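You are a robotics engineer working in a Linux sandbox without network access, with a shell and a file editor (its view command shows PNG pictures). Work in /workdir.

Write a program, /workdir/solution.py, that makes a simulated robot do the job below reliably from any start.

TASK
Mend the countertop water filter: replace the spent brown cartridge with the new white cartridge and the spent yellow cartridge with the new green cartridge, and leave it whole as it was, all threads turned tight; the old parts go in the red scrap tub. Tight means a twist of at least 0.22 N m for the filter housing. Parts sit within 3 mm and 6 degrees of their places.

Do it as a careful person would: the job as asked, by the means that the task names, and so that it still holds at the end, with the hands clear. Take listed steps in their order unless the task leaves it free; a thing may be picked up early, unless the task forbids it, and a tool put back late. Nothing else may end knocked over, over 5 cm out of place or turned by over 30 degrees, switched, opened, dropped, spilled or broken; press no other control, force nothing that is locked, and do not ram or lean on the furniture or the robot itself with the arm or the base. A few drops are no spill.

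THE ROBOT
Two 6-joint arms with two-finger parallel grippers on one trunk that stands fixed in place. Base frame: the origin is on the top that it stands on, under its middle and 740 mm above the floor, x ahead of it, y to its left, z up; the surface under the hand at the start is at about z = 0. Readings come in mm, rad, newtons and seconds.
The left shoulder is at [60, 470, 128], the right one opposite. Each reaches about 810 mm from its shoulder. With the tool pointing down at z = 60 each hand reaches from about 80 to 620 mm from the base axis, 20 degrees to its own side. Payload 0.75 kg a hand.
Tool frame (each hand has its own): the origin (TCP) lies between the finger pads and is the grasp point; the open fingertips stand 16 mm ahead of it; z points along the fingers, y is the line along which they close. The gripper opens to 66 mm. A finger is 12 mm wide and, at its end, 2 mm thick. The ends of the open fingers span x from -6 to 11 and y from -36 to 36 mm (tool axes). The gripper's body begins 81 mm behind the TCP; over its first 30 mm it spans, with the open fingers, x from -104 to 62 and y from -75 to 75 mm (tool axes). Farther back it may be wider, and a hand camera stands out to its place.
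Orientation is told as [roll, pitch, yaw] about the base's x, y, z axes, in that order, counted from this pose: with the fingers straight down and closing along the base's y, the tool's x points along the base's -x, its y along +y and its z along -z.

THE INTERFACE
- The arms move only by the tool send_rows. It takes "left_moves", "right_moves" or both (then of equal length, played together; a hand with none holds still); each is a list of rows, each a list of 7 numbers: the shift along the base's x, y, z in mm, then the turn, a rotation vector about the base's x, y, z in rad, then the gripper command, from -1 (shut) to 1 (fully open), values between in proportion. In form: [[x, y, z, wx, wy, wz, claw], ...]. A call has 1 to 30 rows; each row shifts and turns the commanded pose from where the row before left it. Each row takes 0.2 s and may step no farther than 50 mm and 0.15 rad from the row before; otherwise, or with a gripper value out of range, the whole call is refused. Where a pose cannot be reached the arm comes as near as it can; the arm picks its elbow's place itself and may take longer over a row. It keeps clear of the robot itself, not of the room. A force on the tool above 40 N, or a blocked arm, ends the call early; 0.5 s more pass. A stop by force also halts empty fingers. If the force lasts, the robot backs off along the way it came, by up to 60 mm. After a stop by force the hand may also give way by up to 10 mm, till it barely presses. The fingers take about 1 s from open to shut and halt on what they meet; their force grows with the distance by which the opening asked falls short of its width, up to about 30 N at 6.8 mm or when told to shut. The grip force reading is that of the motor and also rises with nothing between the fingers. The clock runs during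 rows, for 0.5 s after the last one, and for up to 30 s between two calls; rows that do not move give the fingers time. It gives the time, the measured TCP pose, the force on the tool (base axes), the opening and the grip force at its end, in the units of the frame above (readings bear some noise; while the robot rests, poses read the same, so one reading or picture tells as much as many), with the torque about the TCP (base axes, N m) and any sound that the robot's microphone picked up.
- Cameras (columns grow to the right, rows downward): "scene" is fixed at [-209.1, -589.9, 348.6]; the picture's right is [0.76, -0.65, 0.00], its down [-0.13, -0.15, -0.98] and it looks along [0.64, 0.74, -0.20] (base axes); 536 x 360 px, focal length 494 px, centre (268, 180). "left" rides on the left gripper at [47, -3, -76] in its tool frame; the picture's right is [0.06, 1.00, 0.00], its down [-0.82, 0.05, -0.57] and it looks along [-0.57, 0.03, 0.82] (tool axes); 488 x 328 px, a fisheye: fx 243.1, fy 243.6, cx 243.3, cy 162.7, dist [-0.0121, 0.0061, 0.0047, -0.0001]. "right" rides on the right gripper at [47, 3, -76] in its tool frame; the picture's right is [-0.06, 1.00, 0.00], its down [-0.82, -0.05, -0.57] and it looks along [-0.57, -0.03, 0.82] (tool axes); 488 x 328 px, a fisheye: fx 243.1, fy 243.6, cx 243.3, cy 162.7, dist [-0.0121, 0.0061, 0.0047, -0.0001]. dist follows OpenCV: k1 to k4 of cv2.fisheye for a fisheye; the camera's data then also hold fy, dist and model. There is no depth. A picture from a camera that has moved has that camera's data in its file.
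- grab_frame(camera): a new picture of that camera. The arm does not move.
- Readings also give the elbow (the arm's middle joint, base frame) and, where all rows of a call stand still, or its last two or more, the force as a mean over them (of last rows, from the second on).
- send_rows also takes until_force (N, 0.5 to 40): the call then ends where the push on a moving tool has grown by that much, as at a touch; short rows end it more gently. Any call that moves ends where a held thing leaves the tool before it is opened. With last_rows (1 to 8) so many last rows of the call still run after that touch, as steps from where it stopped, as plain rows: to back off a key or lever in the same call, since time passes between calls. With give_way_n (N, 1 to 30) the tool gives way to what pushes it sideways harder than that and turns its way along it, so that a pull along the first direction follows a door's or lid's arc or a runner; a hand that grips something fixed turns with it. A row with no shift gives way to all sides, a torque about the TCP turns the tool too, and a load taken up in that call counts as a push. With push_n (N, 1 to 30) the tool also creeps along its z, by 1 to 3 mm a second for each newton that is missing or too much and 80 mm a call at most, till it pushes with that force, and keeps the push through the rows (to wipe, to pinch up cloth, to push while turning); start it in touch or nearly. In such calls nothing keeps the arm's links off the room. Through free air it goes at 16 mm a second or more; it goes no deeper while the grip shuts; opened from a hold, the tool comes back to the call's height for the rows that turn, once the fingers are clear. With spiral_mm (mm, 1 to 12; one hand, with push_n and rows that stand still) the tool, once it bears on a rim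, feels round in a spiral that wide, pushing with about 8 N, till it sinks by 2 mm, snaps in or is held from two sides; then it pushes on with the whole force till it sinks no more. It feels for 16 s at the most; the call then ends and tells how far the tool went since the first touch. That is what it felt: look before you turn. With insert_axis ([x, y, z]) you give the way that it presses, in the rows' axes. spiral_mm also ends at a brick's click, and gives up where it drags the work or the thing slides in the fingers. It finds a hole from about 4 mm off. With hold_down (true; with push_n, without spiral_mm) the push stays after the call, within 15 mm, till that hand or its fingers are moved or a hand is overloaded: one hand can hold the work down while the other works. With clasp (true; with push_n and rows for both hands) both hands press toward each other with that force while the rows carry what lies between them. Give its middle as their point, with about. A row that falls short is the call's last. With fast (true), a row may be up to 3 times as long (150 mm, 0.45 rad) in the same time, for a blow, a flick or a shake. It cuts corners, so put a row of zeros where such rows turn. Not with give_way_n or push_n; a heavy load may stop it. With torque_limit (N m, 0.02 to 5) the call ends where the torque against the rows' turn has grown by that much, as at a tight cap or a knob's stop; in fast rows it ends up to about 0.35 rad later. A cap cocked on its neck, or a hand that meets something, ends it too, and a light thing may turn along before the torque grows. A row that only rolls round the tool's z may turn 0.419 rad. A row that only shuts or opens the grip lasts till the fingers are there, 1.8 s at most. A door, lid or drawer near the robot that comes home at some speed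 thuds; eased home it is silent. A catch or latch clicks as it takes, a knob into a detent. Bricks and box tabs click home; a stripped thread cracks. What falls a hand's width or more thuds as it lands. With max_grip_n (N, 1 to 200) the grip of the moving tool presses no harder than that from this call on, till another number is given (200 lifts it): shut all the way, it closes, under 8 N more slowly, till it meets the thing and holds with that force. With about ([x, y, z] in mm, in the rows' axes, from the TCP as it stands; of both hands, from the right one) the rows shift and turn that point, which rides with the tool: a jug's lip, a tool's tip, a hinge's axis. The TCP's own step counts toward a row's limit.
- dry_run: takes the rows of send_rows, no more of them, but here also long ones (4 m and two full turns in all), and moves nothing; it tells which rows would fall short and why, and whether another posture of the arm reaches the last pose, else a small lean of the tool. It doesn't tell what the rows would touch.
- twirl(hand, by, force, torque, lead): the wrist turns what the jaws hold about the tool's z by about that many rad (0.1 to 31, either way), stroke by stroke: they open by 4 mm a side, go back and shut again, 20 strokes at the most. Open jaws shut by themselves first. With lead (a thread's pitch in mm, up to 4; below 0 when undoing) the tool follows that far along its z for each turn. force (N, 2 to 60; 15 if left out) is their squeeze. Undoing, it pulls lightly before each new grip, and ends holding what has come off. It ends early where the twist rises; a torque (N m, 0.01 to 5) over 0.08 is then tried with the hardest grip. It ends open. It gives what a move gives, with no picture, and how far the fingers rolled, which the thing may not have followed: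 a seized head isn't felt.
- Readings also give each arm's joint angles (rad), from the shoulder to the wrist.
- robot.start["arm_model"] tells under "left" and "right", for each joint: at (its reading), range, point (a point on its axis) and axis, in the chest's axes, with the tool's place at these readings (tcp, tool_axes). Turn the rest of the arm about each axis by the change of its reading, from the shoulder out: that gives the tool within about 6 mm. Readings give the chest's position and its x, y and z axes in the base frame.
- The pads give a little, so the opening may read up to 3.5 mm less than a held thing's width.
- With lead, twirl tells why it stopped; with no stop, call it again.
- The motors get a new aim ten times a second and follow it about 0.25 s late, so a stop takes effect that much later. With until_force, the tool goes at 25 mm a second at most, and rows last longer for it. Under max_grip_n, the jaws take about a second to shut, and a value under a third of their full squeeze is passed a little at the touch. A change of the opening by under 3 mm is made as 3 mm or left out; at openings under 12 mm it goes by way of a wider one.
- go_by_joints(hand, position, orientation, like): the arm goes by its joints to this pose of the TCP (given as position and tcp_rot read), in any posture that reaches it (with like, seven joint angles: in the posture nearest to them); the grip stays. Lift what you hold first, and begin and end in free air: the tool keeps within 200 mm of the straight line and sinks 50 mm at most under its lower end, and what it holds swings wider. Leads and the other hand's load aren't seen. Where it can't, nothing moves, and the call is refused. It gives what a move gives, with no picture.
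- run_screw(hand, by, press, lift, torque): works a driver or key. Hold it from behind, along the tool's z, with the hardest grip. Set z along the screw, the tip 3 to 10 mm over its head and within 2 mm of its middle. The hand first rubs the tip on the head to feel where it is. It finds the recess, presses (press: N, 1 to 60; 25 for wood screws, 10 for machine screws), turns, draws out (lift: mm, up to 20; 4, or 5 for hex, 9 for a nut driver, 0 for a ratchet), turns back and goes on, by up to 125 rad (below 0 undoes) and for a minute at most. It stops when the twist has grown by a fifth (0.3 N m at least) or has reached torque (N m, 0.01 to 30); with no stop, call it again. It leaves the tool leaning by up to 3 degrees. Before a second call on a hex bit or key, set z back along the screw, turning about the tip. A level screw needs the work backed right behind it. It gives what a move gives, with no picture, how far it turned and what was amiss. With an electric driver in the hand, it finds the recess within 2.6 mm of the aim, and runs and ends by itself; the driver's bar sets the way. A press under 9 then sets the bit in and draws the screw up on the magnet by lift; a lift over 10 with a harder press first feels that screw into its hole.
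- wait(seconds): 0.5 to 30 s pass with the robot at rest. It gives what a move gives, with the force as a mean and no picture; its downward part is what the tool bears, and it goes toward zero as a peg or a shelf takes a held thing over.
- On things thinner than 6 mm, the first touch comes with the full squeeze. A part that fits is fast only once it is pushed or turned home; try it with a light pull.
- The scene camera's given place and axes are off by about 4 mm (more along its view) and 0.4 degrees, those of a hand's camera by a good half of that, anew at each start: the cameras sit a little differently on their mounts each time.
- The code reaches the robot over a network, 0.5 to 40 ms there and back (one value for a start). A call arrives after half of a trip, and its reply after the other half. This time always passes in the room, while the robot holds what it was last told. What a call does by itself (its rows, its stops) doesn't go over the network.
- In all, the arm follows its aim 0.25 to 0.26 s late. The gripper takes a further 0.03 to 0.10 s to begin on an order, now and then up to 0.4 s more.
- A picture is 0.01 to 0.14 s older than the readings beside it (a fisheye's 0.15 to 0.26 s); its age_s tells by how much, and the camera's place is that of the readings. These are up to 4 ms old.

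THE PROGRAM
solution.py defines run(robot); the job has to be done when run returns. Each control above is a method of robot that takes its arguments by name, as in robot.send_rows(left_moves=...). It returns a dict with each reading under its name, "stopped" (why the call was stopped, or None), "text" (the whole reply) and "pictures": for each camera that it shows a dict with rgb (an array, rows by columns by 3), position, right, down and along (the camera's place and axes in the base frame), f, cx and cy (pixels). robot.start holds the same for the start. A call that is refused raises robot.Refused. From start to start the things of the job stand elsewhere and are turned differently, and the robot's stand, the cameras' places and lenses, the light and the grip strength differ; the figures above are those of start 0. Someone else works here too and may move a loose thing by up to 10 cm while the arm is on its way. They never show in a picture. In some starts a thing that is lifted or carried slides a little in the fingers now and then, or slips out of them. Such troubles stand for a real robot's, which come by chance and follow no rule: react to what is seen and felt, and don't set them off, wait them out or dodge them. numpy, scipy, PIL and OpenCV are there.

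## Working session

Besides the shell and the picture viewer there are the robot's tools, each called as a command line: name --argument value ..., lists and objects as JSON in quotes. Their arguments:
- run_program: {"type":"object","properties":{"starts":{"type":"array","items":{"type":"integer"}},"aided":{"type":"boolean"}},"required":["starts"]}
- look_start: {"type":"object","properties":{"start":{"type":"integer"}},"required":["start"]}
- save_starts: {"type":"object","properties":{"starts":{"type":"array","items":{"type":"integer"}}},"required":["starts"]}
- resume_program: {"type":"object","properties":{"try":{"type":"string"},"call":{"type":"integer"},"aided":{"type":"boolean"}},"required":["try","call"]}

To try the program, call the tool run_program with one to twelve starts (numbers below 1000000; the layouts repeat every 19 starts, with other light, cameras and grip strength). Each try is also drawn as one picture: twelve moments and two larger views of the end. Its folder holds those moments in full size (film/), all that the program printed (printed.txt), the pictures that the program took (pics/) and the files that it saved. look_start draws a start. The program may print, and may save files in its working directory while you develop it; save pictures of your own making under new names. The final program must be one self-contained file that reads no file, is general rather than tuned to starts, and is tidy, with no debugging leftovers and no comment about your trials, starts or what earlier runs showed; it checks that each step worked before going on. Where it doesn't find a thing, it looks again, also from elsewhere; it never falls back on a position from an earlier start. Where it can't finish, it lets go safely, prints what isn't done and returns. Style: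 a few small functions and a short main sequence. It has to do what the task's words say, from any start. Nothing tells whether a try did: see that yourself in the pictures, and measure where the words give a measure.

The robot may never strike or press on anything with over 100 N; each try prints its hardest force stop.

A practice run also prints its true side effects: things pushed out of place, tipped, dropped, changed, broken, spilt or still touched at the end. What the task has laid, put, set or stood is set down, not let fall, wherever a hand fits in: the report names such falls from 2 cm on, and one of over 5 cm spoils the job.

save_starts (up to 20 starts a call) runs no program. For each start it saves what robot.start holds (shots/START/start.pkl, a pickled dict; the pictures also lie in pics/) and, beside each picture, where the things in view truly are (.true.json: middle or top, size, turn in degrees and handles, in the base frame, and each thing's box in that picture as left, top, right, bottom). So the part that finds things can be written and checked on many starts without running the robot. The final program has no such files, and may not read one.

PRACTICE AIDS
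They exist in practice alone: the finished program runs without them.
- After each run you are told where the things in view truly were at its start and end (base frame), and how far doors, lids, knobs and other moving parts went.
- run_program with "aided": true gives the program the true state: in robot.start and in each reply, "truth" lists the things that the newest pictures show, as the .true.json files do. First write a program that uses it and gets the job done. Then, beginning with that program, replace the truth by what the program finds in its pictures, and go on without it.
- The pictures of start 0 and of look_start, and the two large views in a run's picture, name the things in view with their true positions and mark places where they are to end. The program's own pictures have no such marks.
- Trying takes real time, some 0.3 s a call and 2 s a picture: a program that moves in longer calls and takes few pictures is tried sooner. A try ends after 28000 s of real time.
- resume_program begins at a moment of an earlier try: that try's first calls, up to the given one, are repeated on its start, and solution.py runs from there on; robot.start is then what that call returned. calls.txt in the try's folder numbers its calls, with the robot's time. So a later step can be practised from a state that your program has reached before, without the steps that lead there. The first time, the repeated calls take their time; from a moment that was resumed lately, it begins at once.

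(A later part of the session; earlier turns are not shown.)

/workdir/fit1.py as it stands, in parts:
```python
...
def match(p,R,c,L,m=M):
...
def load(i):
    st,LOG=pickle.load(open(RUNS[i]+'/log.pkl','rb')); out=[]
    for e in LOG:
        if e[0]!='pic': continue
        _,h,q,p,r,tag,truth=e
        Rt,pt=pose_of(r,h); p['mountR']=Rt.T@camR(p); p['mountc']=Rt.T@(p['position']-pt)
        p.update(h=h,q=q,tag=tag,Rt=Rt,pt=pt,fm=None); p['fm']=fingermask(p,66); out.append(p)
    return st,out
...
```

View /workdir/v/m.png

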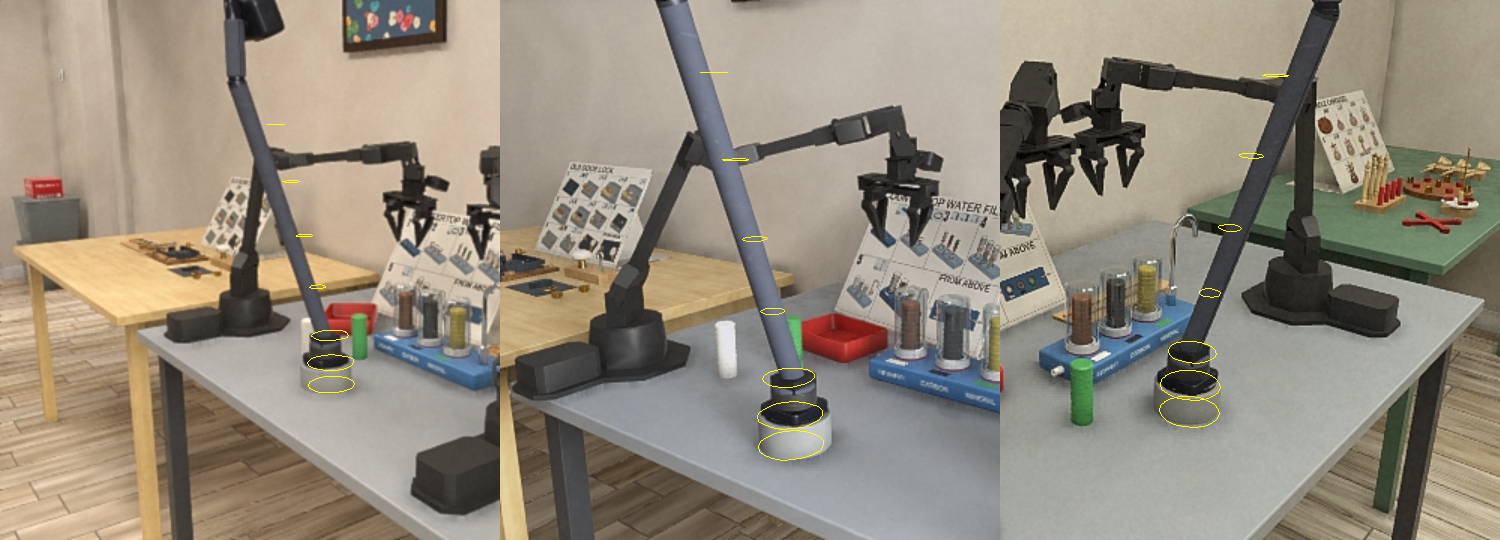

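```bash
mkdir -p /workdir/src; cd /workdir; cat > src/1_head.py <<'EOF'
"""Replace the two spent cartridges of the countertop water filter.

The hand cameras survey the table; the filter's known shape serves to calibrate
both arms.  For each cartridge the nearer arm unscrews and parks the housing, lays
the spent cartridge in the tub, seats the new one and screws the housing tight.
What one arm can't reach is passed to the other by way of the table.
Lengths are in mm, angles in rad, places in the base frame.
"""
import itertools

import cv2
import numpy as np
from scipy.optimize import least_squares
from scipy.spatial.transform import Rotation

UP = np.array([0.0, 0.0, 1.0])
DOWN = np.diag([-1.0, 1.0, -1.0])   # tool axes with the fingers straight down
OPEN = 66.0

# The filter's frame lies on the table under the middle socket, with y toward the inlet.
BASE_HALF_WIDTH, BASE_ENDS, BASE_TOP, BASE_FILLET = 55.1, (-195.6, 135.3), 38.0, 8.0
SOCKETS = {"yellow": -85.0, "black": 0.0, "brown": 85.0}
LABEL_X, LABEL_HALF = -41.2, (7.1, 18.1)
NECK_TOP, SEAL_TOP, SPOUT_Y = 55.0, 42.0, -165.0
THREAD_PITCH, THREAD_TURN = 3.0, 6 * np.pi
CARTRIDGE, HOUSING = (16.5, 95.0), (27.0, 112.0)   # radius, length
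TUB_SIZE, TUB_FLOOR = np.array([160.0, 125.0, 40.0]), 4.0


class Trouble(Exception):
    """A step that can't be done."""


def rot(vector):
    return Rotation.from_rotvec(vector).as_matrix()


def unrot(matrix):
    return Rotation.from_matrix(matrix).as_rotvec()


def norm(vectors):
    return np.linalg.norm(vectors, axis=-1)


def unit(vectors):
    return vectors / (norm(vectors)[..., None] + 1e-9)


def ramp(values, low, high):
    return np.clip((values - low) / (high - low), 0, 1)


def lattice(*axes):
    return np.stack(np.meshgrid(*axes, indexing="ij"), -1).reshape(-1, len(axes))


def level(angles):
    return np.stack([np.cos(angles), np.sin(angles), np.zeros_like(angles)], -1)


def placed(pose, points):
    """Base-frame places of points given in the frame of a flat pose (x, y, yaw)."""
    return np.asarray(points, float) @ rot(UP * pose[2]).T + [pose[0], pose[1], 0]


def relative(pose, points):
    return (np.asarray(points, float) - [pose[0], pose[1], 0]) @ rot(UP * pose[2])


EOF
cat > src/2_arm.py <<'EOF'
# ---------------------------------------------------------------- arms

class Arm:
    """One arm: its kinematics, its calibration and moves that allow for joint friction."""

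    JOINTS = [0, 1, 3, 4, 5, 6]
    STILL = np.array([1.5, 3.0, 2.5, 2.5, 2.5, 8.0]) * 1e-3   # joint errors not worth a move

    def __init__(self, robot, side):
        self.robot, self.side = robot, side
        start, model = robot.start, robot.start["arm_model"][side]
        chest, origin = np.array(start["chest axes"]).T, np.array(start["chest position"])
        self.q0, self.limits = (np.array(model[key])[self.JOINTS] for key in ("at", "range"))
        self.points = np.array(model["point"])[self.JOINTS] @ chest.T + origin
        self.axes = unit(np.array(model["axis"])[self.JOINTS] @ chest.T)
        self.tool = rot(unrot(chest @ np.array(model["tool_axes"]).T)), chest @ model["tcp"] + origin
        self.shoulder = self.points[1]
        self.calibration = np.zeros(12)   # joint offsets, then the camera's turn and shift on its mount
        self.lag_up = np.array([5.0, -5.0, -3.0, 2.0, 2.0, 6.0]) * 1e-3   # command less angle, by direction
        self.lag_down = np.array([-6.0, -22.0, -18.0, -2.0, -1.0, -6.0]) * 1e-3
        self.opening, self.held = OPEN, None
        self.note(start)
        self.command, self.synced = self.angles.copy(), False
        picture = start["pictures"][side]
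        R = Rotation.from_euler("xyz", start[side + "_tcp_rot"]).as_matrix() @ DOWN
        camera = rot(unrot(np.array([picture[key] for key in ("right", "down", "along")]).T))
        self.mount = R.T @ camera, R.T @ (np.array(picture["position"]) - start[side + "_position"])

    def note(self, reply):
        self.reply = reply
        self.angles = np.array(reply[self.side + "_joint angles"])[self.JOINTS]
        self.gap = reply[self.side + "_finger_gap"]
        if reply["stopped"]:
            self.command, self.synced = self.angles.copy(), False

    @property
    def q(self):
        """The true joint angles."""
        return self.angles + self.calibration[:6]

    def chain(self, q):
        """Tool axes, TCP, joint axes and joint points for one or many postures."""
        q = np.asarray(q)
        turns = rot((self.axes * (q - self.q0)[..., None]).reshape(-1, 3)).reshape(*q.shape, 3, 3)
        R, shift = np.broadcast_to(np.eye(3), (*q.shape[:-1], 3, 3)), 0.0
        axes, points = [], []
        for j, (axis, point) in enumerate(zip(self.axes, self.points)):
            axes.append(R @ axis)
            points.append(R @ point + shift)
            R = R @ turns[..., j, :, :]
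            shift = points[-1] - R @ point
        return R @ self.tool[0], R @ self.tool[1] + shift, np.stack(axes, -2), np.stack(points, -2)

    def pose(self, q=None):
        return self.chain(self.q if q is None else q)[:2]

    def camera(self, angles, calibration):
        R, p = self.pose(angles + calibration[:6])
        return R @ rot(calibration[6:9]) @ self.mount[0], p + R @ (self.mount[1] + calibration[9:])

    def solve(self, R, p, seed=None):
        """The posture that puts the tool at a pose, or None."""
        wrist = p - R[:, 2] * norm(self.tool[1] - self.points[4]) - self.shoulder
        if norm(wrist) > norm(np.diff(self.points[[1, 2, 4]], axis=0)).sum() - 2:
            return None
        if seed is None:
            was = self.points[4] - self.shoulder
            swing = np.arctan2(np.cross(was, wrist) @ self.axes[0], was[:2] @ wrist[:2])
            q = np.array([self.q0[0] + swing, 0.1, 1.4, 0.0, 1.6, 0.0])
            twist = self.pose(q)[0].T @ R
            q[5] = np.arctan2(twist[1, 0] - twist[0, 1], twist[0, 0] + twist[1, 1]) * np.sign(
                self.axes[5] @ self.tool[0][:, 2])
        else:
            q = np.array(seed)
        for _ in range(30):
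            now, tcp, axes, points = self.chain(q)
            jacobian = np.vstack([np.cross(axes, tcp - points).T / 300, axes.T])
            error = np.r_[(p - tcp) / 300, unrot(R @ now.T)]
            if norm(error) < 1e-4:
                if seed is None:
                    q[5] = (q[5] + np.pi) % (2 * np.pi) - np.pi
                reading = q - self.calibration[:6]
                inside = (reading > self.limits[:, 0] + 0.06) & (reading < self.limits[:, 1] - 0.06)
                return q if inside.all() else None
            step = np.linalg.solve(jacobian.T @ jacobian + 1e-6 * np.eye(6), jacobian.T @ error)
            q += step * min(1, 0.4 / abs(step).max())
        return None

    def sync(self):
        """Make the robot's commanded pose known again; only in free air."""
        if not self.synced:
            command = self.angles + (self.lag_up + self.lag_down) / 2
            R, p = self.pose(command)
            self.note(self.robot.go_by_joints(
                hand=self.side, position=p.tolist(), like=self.reply[self.side + "_joint angles"],
                orientation=Rotation.from_matrix(R @ DOWN.T).as_euler("xyz").tolist()))
            self.command, self.synced = command, True

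    def send(self, commands, **options):
        """Play commanded joint angles, one set a row. False if the robot stopped early."""
        R, p = self.pose(np.vstack([self.command, commands]))
        rows = np.c_[np.diff(p, axis=0), unrot(R[1:] @ R[:-1].transpose(0, 2, 1)),
                     np.full(len(commands), 2 * self.opening / OPEN - 1)]
        self.command = np.array(commands[-1])
        for first in range(0, len(rows), 30):
            self.note(self.robot.send_rows(**{self.side + "_moves": rows[first:first + 30].tolist()}, **options))
            if self.reply["stopped"]:
                return False
        return True

    def follow(self, postures, learn=True):
        """Pass through postures, one a row, leading each joint by its friction lag."""
        before, reached, lag = self.angles, self.q, self.command - self.angles
        commands = []
        for q in postures:
            moves = abs(q - reached) > self.STILL
            lag = np.where(moves, np.where(q > reached, self.lag_up, self.lag_down), lag)
            reached = np.where(moves, q, reached)
            commands.append(reached - self.calibration[:6] + lag)
        if not self.send(commands + commands[-1:]):
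            raise Trouble(f"the {self.side} arm was stopped: {self.reply['stopped']}")
        if learn:
            seen, moved = self.command - self.angles, self.angles - before
            rising = lag == self.lag_up
            self.lag_up = np.where(rising & (moved > 0.002), seen, np.maximum(self.lag_up, seen))
            self.lag_down = np.where(~rising & (moved < -0.002), seen, np.minimum(self.lag_down, seen))

    def swing(self, goal, step=28.0):
        """Go to a posture, straight in the joints."""
        R, p = self.pose(np.linspace(self.q, goal, 12))
        turn = norm(unrot(R[1:] @ R[:-1].transpose(0, 2, 1))).max()
        rows = int(11 * max(norm(np.diff(p, axis=0)).max() / step, turn / 0.095) * 1.25) + 1
        self.follow(self.q + np.outer(eased(rows), goal - self.q))

    def line(self, R, p, step=14.0, learn=True):
        """Go to a pose along a straight line."""
        R0, p0 = self.pose()
        turn, postures = unrot(R @ R0.T), [self.q]
        for part in eased(int(max(norm(p - p0) / step, norm(turn) / 0.07) * 1.25) + 1):
            postures.append(self.solve(rot(turn * part) @ R0, p0 + (p - p0) * part, postures[-1]))
            if postures[-1] is None:
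                raise Trouble(f"a place is out of the {self.side} arm's reach")
        self.follow(postures[1:], learn)

    def settle(self, R, p, tip=np.zeros(3), within=0.8):
        """Creep in free air till a point that rides with the tool is at its place."""
        for _ in range(8):
            now, tcp, axes, points = self.chain(self.q)
            miss, turn = p + R @ tip - tcp - now @ tip, unrot(R @ now.T)
            if abs(miss[2]) > 2.5 or norm(turn[:2]) > 0.014 or norm(miss[:2]) > 3:
                self.line(R, p)
            elif norm(miss[:2]) > within:   # the wrist has the least friction
                levers = np.cross(axes, tcp + now @ tip - points)[3:5, :2]
                self.follow([self.q + np.r_[0, 0, 0, np.linalg.lstsq(levers.T, miss[:2], rcond=0.2)[0], 0]])
            else:
                return

    def roll(self, angle, rise=0.0, step=0.38, **options):
        """Turn the last joint to an angle while the tool rises. False if the robot stopped early."""
        rows = int(abs(angle - self.command[5]) / step) + 1
        R, p = self.pose(self.command)
        goal = self.solve(R, p + UP * rise, self.command) if rise else self.command.copy()
        goal = self.command.copy() if goal is None else goal
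        goal[5] = angle
        return self.send(np.linspace(self.command, goal, rows + 1)[1:], **options)

    def grip(self, opening, **options):
        self.opening = opening
        self.send([self.command] * 2, **options)

    def look(self):
        return View(self, self.robot.grab_frame(camera=self.side)["pictures"][self.side])


def eased(rows):
    """Parts of the way after each row of a move that starts and ends gently."""
    parts = np.arange(1, rows + 1) / rows
    return parts - 0.25 * np.sin(2 * np.pi * parts) / (2 * np.pi)


EOF
cat > src/3_vision.py <<'EOF'
# ---------------------------------------------------------------- pictures

class View:
    """A hand camera's picture with the posture it was taken from."""

    def __init__(self, arm, picture):
        self.arm, self.lens, self.angles = arm, picture, arm.angles
        self.rgb = np.asarray(picture["rgb"], np.float32)
        self.maps = {}
        self.aim()
        rows, columns = np.indices(self.rgb.shape[:2])
        self.clear = (np.hypot(columns - picture["cx"], rows - picture["cy"]) < 1.05 * picture["f"]).astype(np.uint8)
        cv2.rectangle(self.clear, (0, 0), (columns.max(), rows.max()), 0, 5)
        finger = np.array([(12, -1, 18), (12, 6, 18), (-7, -1, 18), (20, 44, -35), (22, 60, -74),
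                           (-40, 60, -74), (-25, 0, -70)]) + [0, arm.gap / 2, 0]
        outline = np.vstack([np.linspace(a, b, 5) for a, b in itertools.combinations(finger, 2)])
        R, p = arm.pose()
        for side in (-1, 1):
            hull = cv2.convexHull(self.project(outline * [1, side, 1] @ R.T + p).astype(np.int32))
            cv2.fillConvexPoly(self.clear, hull, 0)

    def aim(self):
        self.R, self.eye = self.arm.camera(self.angles, self.arm.calibration)

    def project(self, points, camera=None):
        R, eye = camera or (self.R, self.eye)
        ray = (points - eye) @ R
        off = np.hypot(ray[..., 0], ray[..., 1]) + 1e-9
        angle = np.minimum(np.arctan2(off, ray[..., 2]), 1.7)
        scale = angle * np.polyval([*self.lens["dist"][::-1], 1], angle ** 2) / off
        return ray[..., :2] * scale[..., None] * [self.lens["f"], self.lens["fy"]] + [self.lens["cx"], self.lens["cy"]]

    def sees(self, pixels):
        return sample(self.clear, pixels) > 0

    def map(self, name):
        """How much each pixel looks like a colour (0 to 1), or the picture's edge tensor."""
        if name not in self.maps:
            self.maps[name] = edge_tensor(self.rgb) if name == "edges" else likeness(self.rgb, self.clear, name)
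        return self.maps[name]


def sample(image, pixels):
    flat = pixels.reshape(-1, 2).astype(np.float32)
    padded = np.pad(flat, ((0, -len(flat) % 256), (0, 0))).reshape(-1, 256, 2)
    values = cv2.remap(image, padded, None, cv2.INTER_LINEAR)
    return values.reshape(-1, *image.shape[2:])[:len(flat)].reshape(pixels.shape[:-1] + image.shape[2:])


def likeness(rgb, clear, colour):
    logs = np.log(rgb + 12)
    grey = (clear > 0) & (np.ptp(logs, axis=2) < 0.3) & (rgb[..., 1] > 45)
    table = np.median(logs[grey], axis=0) if grey.sum() > 500 else np.full(3, 4.9, np.float32)
    r, g, b = np.moveaxis(logs - table, -1, 0)
    if colour == "blue":
        return ramp(np.minimum(b - r, 2.5 * (b - g)), 0.12, 0.5)
    if colour == "red":
        return ramp(r - np.maximum(g, b), 0.45, 0.8) * ramp(g - b, 0.45, 0.3)
    if colour == "green":
        return ramp(g - np.maximum(r, b), 0.1, 0.35)
    if colour == "yellow":
        return ramp(g - b, 0.25, 0.55) * ramp(abs(r - g - 0.1), 0.32, 0.2)
    if colour == "brown":
        return ramp(r - g, 0.14, 0.3) * ramp(g - b, 0.1, 0.25) * ramp(g, 0.1, -0.1)
    return ramp(g, -0.15, 0.35) * ramp(np.ptp([r, g, b], axis=0), 0.3, 0.18)


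def edge_tensor(rgb):
    logs = cv2.GaussianBlur(np.log(rgb + 25), (0, 0), 0.8)
    across, down = (cv2.Sobel(logs, cv2.CV_32F, *order, scale=0.125) for order in ((1, 0), (0, 1)))
    return np.dstack([(across * across).mean(2), (across * down).mean(2), (down * down).mean(2)])


def table_map(views, colour, height, cells):
    """The share of the views that show a colour over each cell of the table, at a height."""
    points = np.c_[cells, np.full(len(cells), height)]
    total, count = 0.0, 0.01
    for view in views:
        pixels = view.project(points)
        seen = view.sees(pixels) * (view.eye[2] / norm(points - view.eye)) ** 2
        total, count = total + seen * sample(view.map(colour), pixels), count + seen
    return total / count


def find_slab(views, colour, height, size, step=4.0):
    """Flat pose (x, y, yaw) of the rectangle of a colour and size, and how well it fits."""
    xs, ys = np.arange(-150, 700, step), np.arange(-550, 550, step)
    shares = table_map(views, colour, height, lattice(xs, ys)).reshape(len(xs), len(ys)).astype(np.float32)
    span = np.arange(-int(norm(size) / 2 / step) - 6, int(norm(size) / 2 / step) + 7) * step
    best = (-1.0, None)
    for yaw in np.arange(-np.pi / 2, np.pi / 2, np.pi / 60):
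        beyond = (abs(lattice(span, span) @ rot(UP * yaw)[:2, :2]) - np.divide(size, 2)).max(1)
        kernel = np.where(beyond < 20, ramp(beyond, step / 2, -step / 2) * 2 - 1, 0) / (beyond < 0).sum()
        _, score, _, (j, i) = cv2.minMaxLoc(cv2.filter2D(shares, -1, kernel.reshape(len(span), -1)))
        best = max(best, (score, [xs[i], ys[j], yaw]), key=lambda found: found[0])
    return np.array(best[1]), best[0]


# ---------------------------------------------------------------- seeing the filter

OUTLINE, LABEL, TOP = range(3)


def filter_edges(eye, tops):
    """Edge points of the filter seen from a place in its frame: points, tangents, inward ways, kinds."""
    edges = []
    lengthwise = np.linspace(BASE_ENDS[0] + 12, BASE_ENDS[1] - 12, 60)
    crosswise = np.linspace(12 - BASE_HALF_WIDTH, BASE_HALF_WIDTH - 12, 20)
    for out, offset in zip(level(np.arange(4) * np.pi / 2),
                           (BASE_HALF_WIDTH, BASE_ENDS[1], BASE_HALF_WIDTH, -BASE_ENDS[0])):
        along, long = abs(out[[1, 0, 2]]), abs(out[0]) > 0.5
        middle = out * (offset - BASE_FILLET) + UP * (BASE_FILLET if eye @ out > offset else BASE_TOP - BASE_FILLET)
        sight = (eye - middle) * (1 - along)
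        graze = unit(np.cross(along, sight))
        graze = graze * np.sign(graze @ out) + unit(sight) * BASE_FILLET / norm(sight)
        edges.append((middle + BASE_FILLET * graze + np.outer(lengthwise if long else crosswise, along),
                      along, -graze, OUTLINE))
        reach, half = LABEL_HALF if long else LABEL_HALF[::-1]
        for y in SOCKETS.values():
            spread = np.outer(np.linspace(2.5 - half, half - 2.5, 10 if long else 5), along)
            edges.append(([LABEL_X, y, BASE_TOP + 0.3] + out * reach + spread, along, out, LABEL))
    for y in tops:   # the far half of a cartridge's top, where the housing's lid shows it
        out = level(np.arctan2(y - eye[1], -eye[0]) + np.linspace(-1.8, 1.8, 29))
        points = [0, y, BASE_TOP + CARTRIDGE[1] - 1.7] + 16.3 * out
        shown = norm((points + (eye - points) * 22 / (eye[2] - points[0, 2]))[:, :2] - [0, y]) < 22
        edges.append((points[shown], np.cross(UP, out)[shown], -out[shown], TOP))
    points, along, inward = (np.vstack([np.broadcast_to(e[k], e[0].shape) for e in edges]) for k in range(3))
    return points, along, inward, np.concatenate([np.full(len(e[0]), e[3]) for e in edges])


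def behind(points, eye, thing, margin=3.5):
    """Which points a thing hides."""
    sights = points + np.linspace(0, 1, 40)[:, None, None] * (eye - points)
    return (thing.distance(sights) < margin).any(0)


def match_edges(view, pose, reach, tops, screens):
    """Look for the filter's edges within some pixels: model points, pixels found, normals, kinds, number sought."""
    model, along, inward, kinds = filter_edges(relative(pose, view.eye), tops)
    pixels, ahead, within = (view.project(placed(pose, model + way / 2)) for way in (0, along, inward))
    normals = unit(ahead - pixels)[:, ::-1] * [1, -1]
    normals *= np.sign(((within - pixels) * normals).sum(1))[:, None]
    sought = view.sees(pixels) & ((kinds == OUTLINE) | (reach < 9))
    for thing in screens:
        sought[sought] &= ~behind(placed(pose, model[sought]), view.eye, thing) | (kinds[sought] == TOP)
    model, inward, pixels, normals, kinds = (a[sought] for a in (model, inward, pixels, normals, kinds))
    offsets = np.arange(-reach - 4, reach + 4.1, 0.5)
    lines = pixels[:, None] + offsets[:, None] * normals[:, None]
    blue = view.map("blue") if reach < 9 else cv2.morphologyEx(view.map("blue"), cv2.MORPH_CLOSE, np.ones((19, 19)))
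    inside, colours = sample(blue, lines), sample(view.rgb, lines)
    on_top = kinds == TOP
    if on_top.any():
        spots = (model + 16.3 * inward)[on_top, None] + lattice([-8, 0, 8], [-8, 0, 8], [1.7])
        own = np.median(sample(view.rgb, view.project(placed(pose, spots))), axis=1)[:, None]
        inside[on_top] = ramp(norm(np.log((colours[on_top] + 15) / (own + 15))), 0.48, 0.08)
    steps = (inside[:, 13:-3] + inside[:, 11:-5] - inside[:, 5:-11] - inside[:, 3:-13]) / 2
    index = (steps * (1 - 0.3 * abs(offsets[8:-8]) / reach)).argmax(1) + 8
    for _ in range(2):   # to a fraction of a pixel, by how the two sides' colours mix
        window = np.take_along_axis(colours, (index[:, None] + np.arange(-4, 5))[..., None], 1)
        change = window[:, -2:].mean(1, keepdims=True) - window[:, :2].mean(1, keepdims=True)
        mix = ((window - window[:, :2].mean(1, keepdims=True)) * change).sum(2) / ((change ** 2).sum(2) + 1e-6)
        found = offsets[index] + 4.5 * (0.5 - np.clip(mix, 0, 1).mean(1))
        index = np.clip(np.round(2 * (found - offsets[0])).astype(int), 4, len(offsets) - 5)
    good = (steps.max(1) > 0.36) & view.sees(pixels + (found - 3)[:, None] * normals)
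    return model[good], (pixels + found[:, None] * normals)[good], normals[good], kinds[good], len(model)


CALIBRATION_SPREAD = np.r_[np.radians([1.2, 0.8, 0.8, 2.5, 2.5, 3.0, 0.3, 0.3, 0.3]), 2.5, 2.5, 2.5]


def align_filter(world, views, reaches, arms=(), spread=(50.0, 50.0, 0.3)):
    """Refine the filter's pose and the given arms' calibration. Gives the number and share of edges that fit."""
    spread, first = np.r_[spread, np.tile(CALIBRATION_SPREAD, len(arms))], world.filter.copy()
    for reach in reaches:
        matches = [match_edges(view, world.filter, reach, world.sealed(), world.screens(view.arm)) for view in views]

        def misses(x):
            state = dict(zip(arms, (x * spread)[3:].reshape(-1, 12)))
            pose, parts = first + (x * spread)[:3], []
            for view, (model, pixels, normals, *_) in zip(views, matches):
                camera = view.arm.camera(view.angles, state[view.arm]) if arms else None
                parts.append(((view.project(placed(pose, model), camera) - pixels) * normals).sum(1))
            return np.concatenate(parts)

        def cost(x, soft=max(0.6, reach / 4)):
            miss = misses(x) / soft
            return np.r_[0.3 * np.sign(miss) * np.sqrt(np.log1p(miss ** 2)), x]

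        now = np.concatenate([world.filter - first] + [arm.calibration for arm in arms]) / spread
        x = least_squares(cost, now, max_nfev=6, method="trf", x_scale="jac").x
        world.set_filter(first + (x * spread)[:3])
        for arm, values in zip(arms, (x * spread)[3:].reshape(-1, 12)):
            arm.calibration = values
        for view in views:
            view.aim()
    fitting = (abs(misses(x)) < 1.8).sum()
    return fitting, fitting / max(1, sum(match[4] for match in matches))


def find_filter(world, views, arms=()):
    """Find the filter anywhere in the views; with arms, calibrate them on it."""
    size, middle = (2 * BASE_HALF_WIDTH, np.ptp(BASE_ENDS)), np.mean(BASE_ENDS)
    slab, score = find_slab(views, "blue", BASE_TOP, size)
    if score < 0.15:
        return False
    world.set_filter(np.r_[placed(slab, [0, -middle, 0])[:2], slab[2]])
    align_filter(world, views, (24, 16, 10), arms)
    labels = []
    for pose in (world.filter, np.r_[placed(world.filter, [0, 2 * middle, 0])[:2], world.filter[2] + np.pi]):
        label = placed(pose, [LABEL_X, SOCKETS["yellow"], 0] + lattice([-5, 0, 5], [-12, 0, 12], [0]))
        labels.append((table_map(views, "green", BASE_TOP, label[:, :2]).mean(), pose))
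    world.set_filter(max(labels, key=lambda label: label[0])[1])
    fitting, share = align_filter(world, views, (8, 5, 3), arms)
    return fitting > 60 and share > 0.5


# ---------------------------------------------------------------- seeing cartridges and housings

class Thing:
    """A cylinder with the middle of its foot at `foot` and its axis toward its top."""

    def __init__(self, name, size, foot=None, axis=UP, colour=None):
        self.name, (self.radius, self.length), self.colour = name, size, colour
        self.foot, self.axis = foot, axis
        self.socket = None    # the socket that it sits in or on
        self.in_hand = None   # foot and axis in the tool's frame while it is held

    def at(self, part):
        return self.foot + self.axis * self.length * part

    def distance(self, points):
        along = (points - self.foot) @ self.axis
        radial = norm(points - self.foot - along[..., None] * self.axis) - self.radius
        return box_distance(np.stack([radial, abs(along - self.length / 2) - self.length / 2], -1))


def box_distance(beyond):
    return norm(np.maximum(beyond, 0)) + np.minimum(beyond.max(-1), 0)


def contour(thing, feet, axes, eye, count):
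    """Outline points and outward ways of a thing at many poses, seen from a place."""
    height = ((eye - feet) * axes).sum(-1, keepdims=True)
    offset = eye - feet - height * axes
    near = unit(offset)[:, None]
    side = np.cross(axes[:, None], near)
    graze = np.arccos(np.minimum(thing.radius / (norm(offset)[:, None] + 1e-9), 1))
    spread = np.linspace(-1, 1, 2 * count)
    rims = [np.where(faces, np.pi + (np.pi - graze) * spread, graze * spread)
            for faces in (height < 0, height > thing.length)]
    angles = np.hstack([*rims, graze * np.ones(count), -graze * np.ones(count)])
    sides = np.linspace(8, thing.length - 8, count)
    heights = np.r_[np.full(2 * count, 1.2), np.full(2 * count, thing.length - 1.5), sides, sides]
    out = np.cos(angles)[..., None] * near + np.sin(angles)[..., None] * side
    along = np.where((np.arange(6 * count) < 4 * count)[:, None], np.cross(axes[:, None], out), axes[:, None])
    return feet[:, None] + heights[:, None] * axes[:, None] + (thing.radius - 0.2) * out, along


def evidence(view, thing, feet, axes, blur, count):
    """How well a view shows a thing at each of many poses (0 to 1), and how much of its outline is in sight."""
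    points, along = contour(thing, feet, axes, view.eye, count)
    pixels = view.project(points)
    tangents = unit(view.project(points + along) - pixels)
    tensor = sample(cv2.GaussianBlur(view.map("edges"), (0, 0), blur), pixels)
    tx, ty = tangents[..., 0], tangents[..., 1]
    lengthwise = tensor[..., 0] * tx * tx + 2 * tensor[..., 1] * tx * ty + tensor[..., 2] * ty * ty
    crosswise = tensor[..., 0] + tensor[..., 2] - lengthwise
    edge = np.maximum(np.sqrt(abs(crosswise)) - 1.5 * np.sqrt(abs(lengthwise)), 0)
    score = edge / (edge + 0.015)
    if thing.colour:
        outward = tangents[..., ::-1] * [1, -1]
        middle = view.project(feet + axes * thing.length / 2)[:, None]
        outward *= np.sign(((pixels - middle) * outward).sum(-1, keepdims=True)) * (1 + 1.5 * blur)
        inner, outer = (sample(view.map(thing.colour), pixels + way) for way in (-outward, outward))
        score = 0.5 * score * (0.3 + 0.7 * inner) + 0.5 * np.maximum(inner - outer, 0)
    seen = view.sees(pixels)
    return (score * seen).sum(1) / np.maximum(seen.sum(1), 2 * count), seen.mean(1)


def rate(views, thing, feet, axes, blur=0.5, count=10):
    """The views' evidence for each pose, weighted by how well they can see it."""
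    total, weights = 0.0, 1e-3
    for view in views:
        score, seen = evidence(view, thing, feet, np.broadcast_to(axes, feet.shape), blur, count)
        weight = seen ** 2 * (300 / norm(feet - view.eye)) ** 2
        total, weights = total + weight * score, weights + weight
    return total / weights


def climb(views, thing, shape, start, steps, stiffness=0.0):
    """Improve pose parameters on ever finer lattices; shape() turns them into feet and axes."""
    best, steps = np.array(start, float), np.array(steps, float)
    offsets = lattice(*[np.arange(-2, 3) if len(best) < 4 else np.arange(-1, 2)] * len(best))
    for scale, blur in ((1, 1.6), (0.5, 1.0), (0.5, 0.6), (0.25, 0.5), (0.12, 0.4)):
        trials = best + offsets * steps * scale
        scores = rate(views, thing, *shape(trials), blur)
        index = np.argmax(scores - stiffness * (((trials - start) / steps) ** 2).sum(1))
        best, score = trials[index], scores[index]
    return best, score


def peaks(places, scores, count, apart=25.0):
    """Indices of the best scores at places that lie apart."""
    scores, found = scores.copy(), []
    while len(found) < count and scores.max() > 0:
        found.append(scores.argmax())
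        scores[norm(places - places[found[-1]]) < apart] = 0
    return found


def find_standing(world, views, thing, middle, radius):
    """Best upright pose of a thing on the table near a place: score, foot, axis."""
    span = np.arange(-radius, radius + 1, 5.0)
    feet = lattice(span, span, [0.0]) + [middle[0], middle[1], 0]
    feet = feet[world.vacant(feet + UP * 30, thing) > thing.radius - 8]
    if thing.colour and len(feet) > 3000:
        shares = np.min([table_map(views, thing.colour, z, feet[:, :2]) for z in (25, 55, 85)], axis=0)
        feet = feet[np.argsort(-shares)[:3000]]
    found = [(0.0, middle, UP)]
    for index in peaks(feet, rate(views, thing, feet, UP, 1.6, 5), 3):
        place, score = climb(views, thing, lambda x: (np.c_[x, np.zeros(len(x))], UP), feet[index, :2], (2.5, 2.5))
        found.append((score, np.r_[place, 0], UP))
    return max(found, key=lambda one: one[0])


EOF
cat > src/4_world.py <<'EOF'
# ---------------------------------------------------------------- what stands where

class World:
    """The arms and all that is known about the things on the table."""

    def __init__(self, robot):
        self.arms = [Arm(robot, side) for side in ("left", "right")]
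        self.filter = self.tub = None
        self.housings = {key: Thing(f"housing of the {key} cartridge", HOUSING) for key in SOCKETS}
        self.cartridges = {key: Thing(f"{key} cartridge", CARTRIDGE, colour=key)
                           for key in (*SOCKETS, "white", "green")}
        for key in SOCKETS:
            self.housings[key].socket = self.cartridges[key].socket = key
        lean = unit(np.array([-0.38, 0, 1]))
        self.fixtures = [Thing("mast foot", (49, 48), np.zeros(3)), Thing("mast joint", (38, 110), np.zeros(3)),
                         Thing("mast", (20, 520), UP * 100, lean)]
        self.fixtures += [Thing("arm foot", (110, 130), arm.shoulder * [1, 1, 0]) for arm in self.arms]

    def things(self):
        return [t for t in (*self.housings.values(), *self.cartridges.values()) if t.foot is not None]

    def seat(self, key, thing):
        """Where a thing's foot lies when it is home in a socket."""
        return placed(self.filter, [0, SOCKETS[key], BASE_TOP if thing.colour else SEAL_TOP])

    def set_filter(self, pose):
        self.filter = pose
        for thing in (*self.housings.values(), *self.cartridges.values()):
            if thing.socket:
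                thing.foot, thing.axis = self.seat(thing.socket, thing), UP

    def sealed(self):
        """Places along the filter of the cartridges that still stand as they were made."""
        return [y for key, y in SOCKETS.items() if self.cartridges[key].socket and self.housings[key].socket]

    def screens(self, arm):
        return [t for t in self.things() if t.socket is None or not t.colour or not self.housings[t.socket].socket]

    def vacant(self, points, *ignored):
        """How far points are from all that stands on the table."""
        others = [t for t in self.things() + self.fixtures if t not in ignored and t.in_hand is None]
        distances = [thing.distance(points) for thing in others]
        local = relative(self.filter, points)
        for middle, half in (([0, np.mean(BASE_ENDS), 19], [55, np.ptp(BASE_ENDS) / 2, 19]), ([0, 144, 19], [7, 10, 7]),
                             ([0, SPOUT_Y, 110], [10, 10, 75]), ([0, SPOUT_Y - 36, 175], [8, 42, 34])):
            distances.append(box_distance(abs(local - middle) - half))
        if self.tub is not None:
            local = abs(relative(self.tub, points))
            wall = abs((local[..., :2] - TUB_SIZE[:2] / 2 + 2).max(-1)) - 2
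            distances.append(box_distance(np.stack([wall, local[..., 2] - TUB_SIZE[2]], -1)))
        return np.min(distances, axis=0)


EOF
cat src/[1-4]*.py > core.py
cat > t_survey.py <<'EOF'
import sys,pickle,time,json,numpy as np,cv2
import core; from core import *
np.set_printoptions(precision=1,suppress=True,linewidth=200)
RUNS={5:'runs/007_start5',18:'runs/008_start18',16:'runs/008_start16',8:'runs/008_start8',4:'runs/008_start4'}
class Fake: pass
for i,run in RUNS.items():
    st,LOG=pickle.load(open(run+'/log.pkl','rb')); rb=Fake(); rb.start=st
    w=World(rb); A={a.side:a for a in w.arms}; V=[];C=[];T={}
    for e in LOG:
        if e[0]=='pic':
            a=A[e[1]]; a.note(e[4]); (V if e[5]=='survey' else C).append(View(a,e[3]))
            T.update({t['name']:(np.array(t['centre']),t['yaw']) for t in e[6] if 'centre' in t})
    t=time.time(); ok=find_filter(w,V,w.arms); t1=time.time()-t
    print(i,ok,f'{t1:.1f}s',w.filter[:2]-T['black cartridge'][0][:2],np.degrees(w.filter[2]).round(2),[np.degrees(a.calibration[:6]) for a in w.arms],align_filter(w,V,(3,)))
    t=time.time(); tub,s=find_slab(V,'red',37,TUB_SIZE[:2]); w.tub=tub; print('   tub',f'{time.time()-t:.1f}s',tub[:2]-T['red scrap tub'][0][:2],(np.degrees(tub[2])-T['red scrap tub'][1])%180,round(s,2))
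    for c in('white','green'):
        t=time.time(); th=w.cartridges[c]; s,f,_=find_standing(w,V,th,[220,0,0],400); print('   ',c,f'{time.time()-t:.1f}s',f[:2]-T[c+' cartridge'][0][:2],round(s,2))
    for a in w.arms: 
        print('   cal',a.side,[ '%d/%.2f'%align_filter(w,[v],(5,3))+str((w.filter[:2]-T['black cartridge'][0][:2]).round(1)) for v in C if v.arm is a][1:8:2])
EOF
python3 t_survey.py
```

```text
Traceback (most recent call last):
  File "/workdir/t_survey.py", line 13, in <module>
    t=time.time(); ok=find_filter(w,V,w.arms); t1=time.time()-t
                      ~~~~~~~~~~~^^^^^^^^^^^^
  File "/workdir/core.py", line 457, in find_filter
    align_filter(world, views, (24, 16, 10), arms)
    ~~~~~~~~~~~~^^^^^^^^^^^^^^^^^^^^^^^^^^^^^^^^^^
  File "/workdir/core.py", line 425, in align_filter
    matches = [match_edges(view, world.filter, reach, world.sealed(), world.screens(view.arm)) for view in views]
               ~~~~~~~~~~~^^^^^^^^^^^^^^^^^^^^^^^^^^^^^^^^^^^^^^^^^^^^^^^^^^^^^^^^^^^^^^^^^^^^
  File "/workdir/core.py", line 400, in match_edges
    inside, colours = sample(blue, lines), sample(view.rgb, lines)
                      ~~~~~~^^^^^^^^^^^^^
  File "/workdir/core.py", line 296, in sample
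    values = cv2.remap(image, padded, None, cv2.INTER_LINEAR)
cv2.error: OpenCV(4.12.0) /io/opencv/modules/imgproc/src/imgwarp.cpp:1703: error: (-215:Assertion failed) !_map1.empty() in function 'remap'
```

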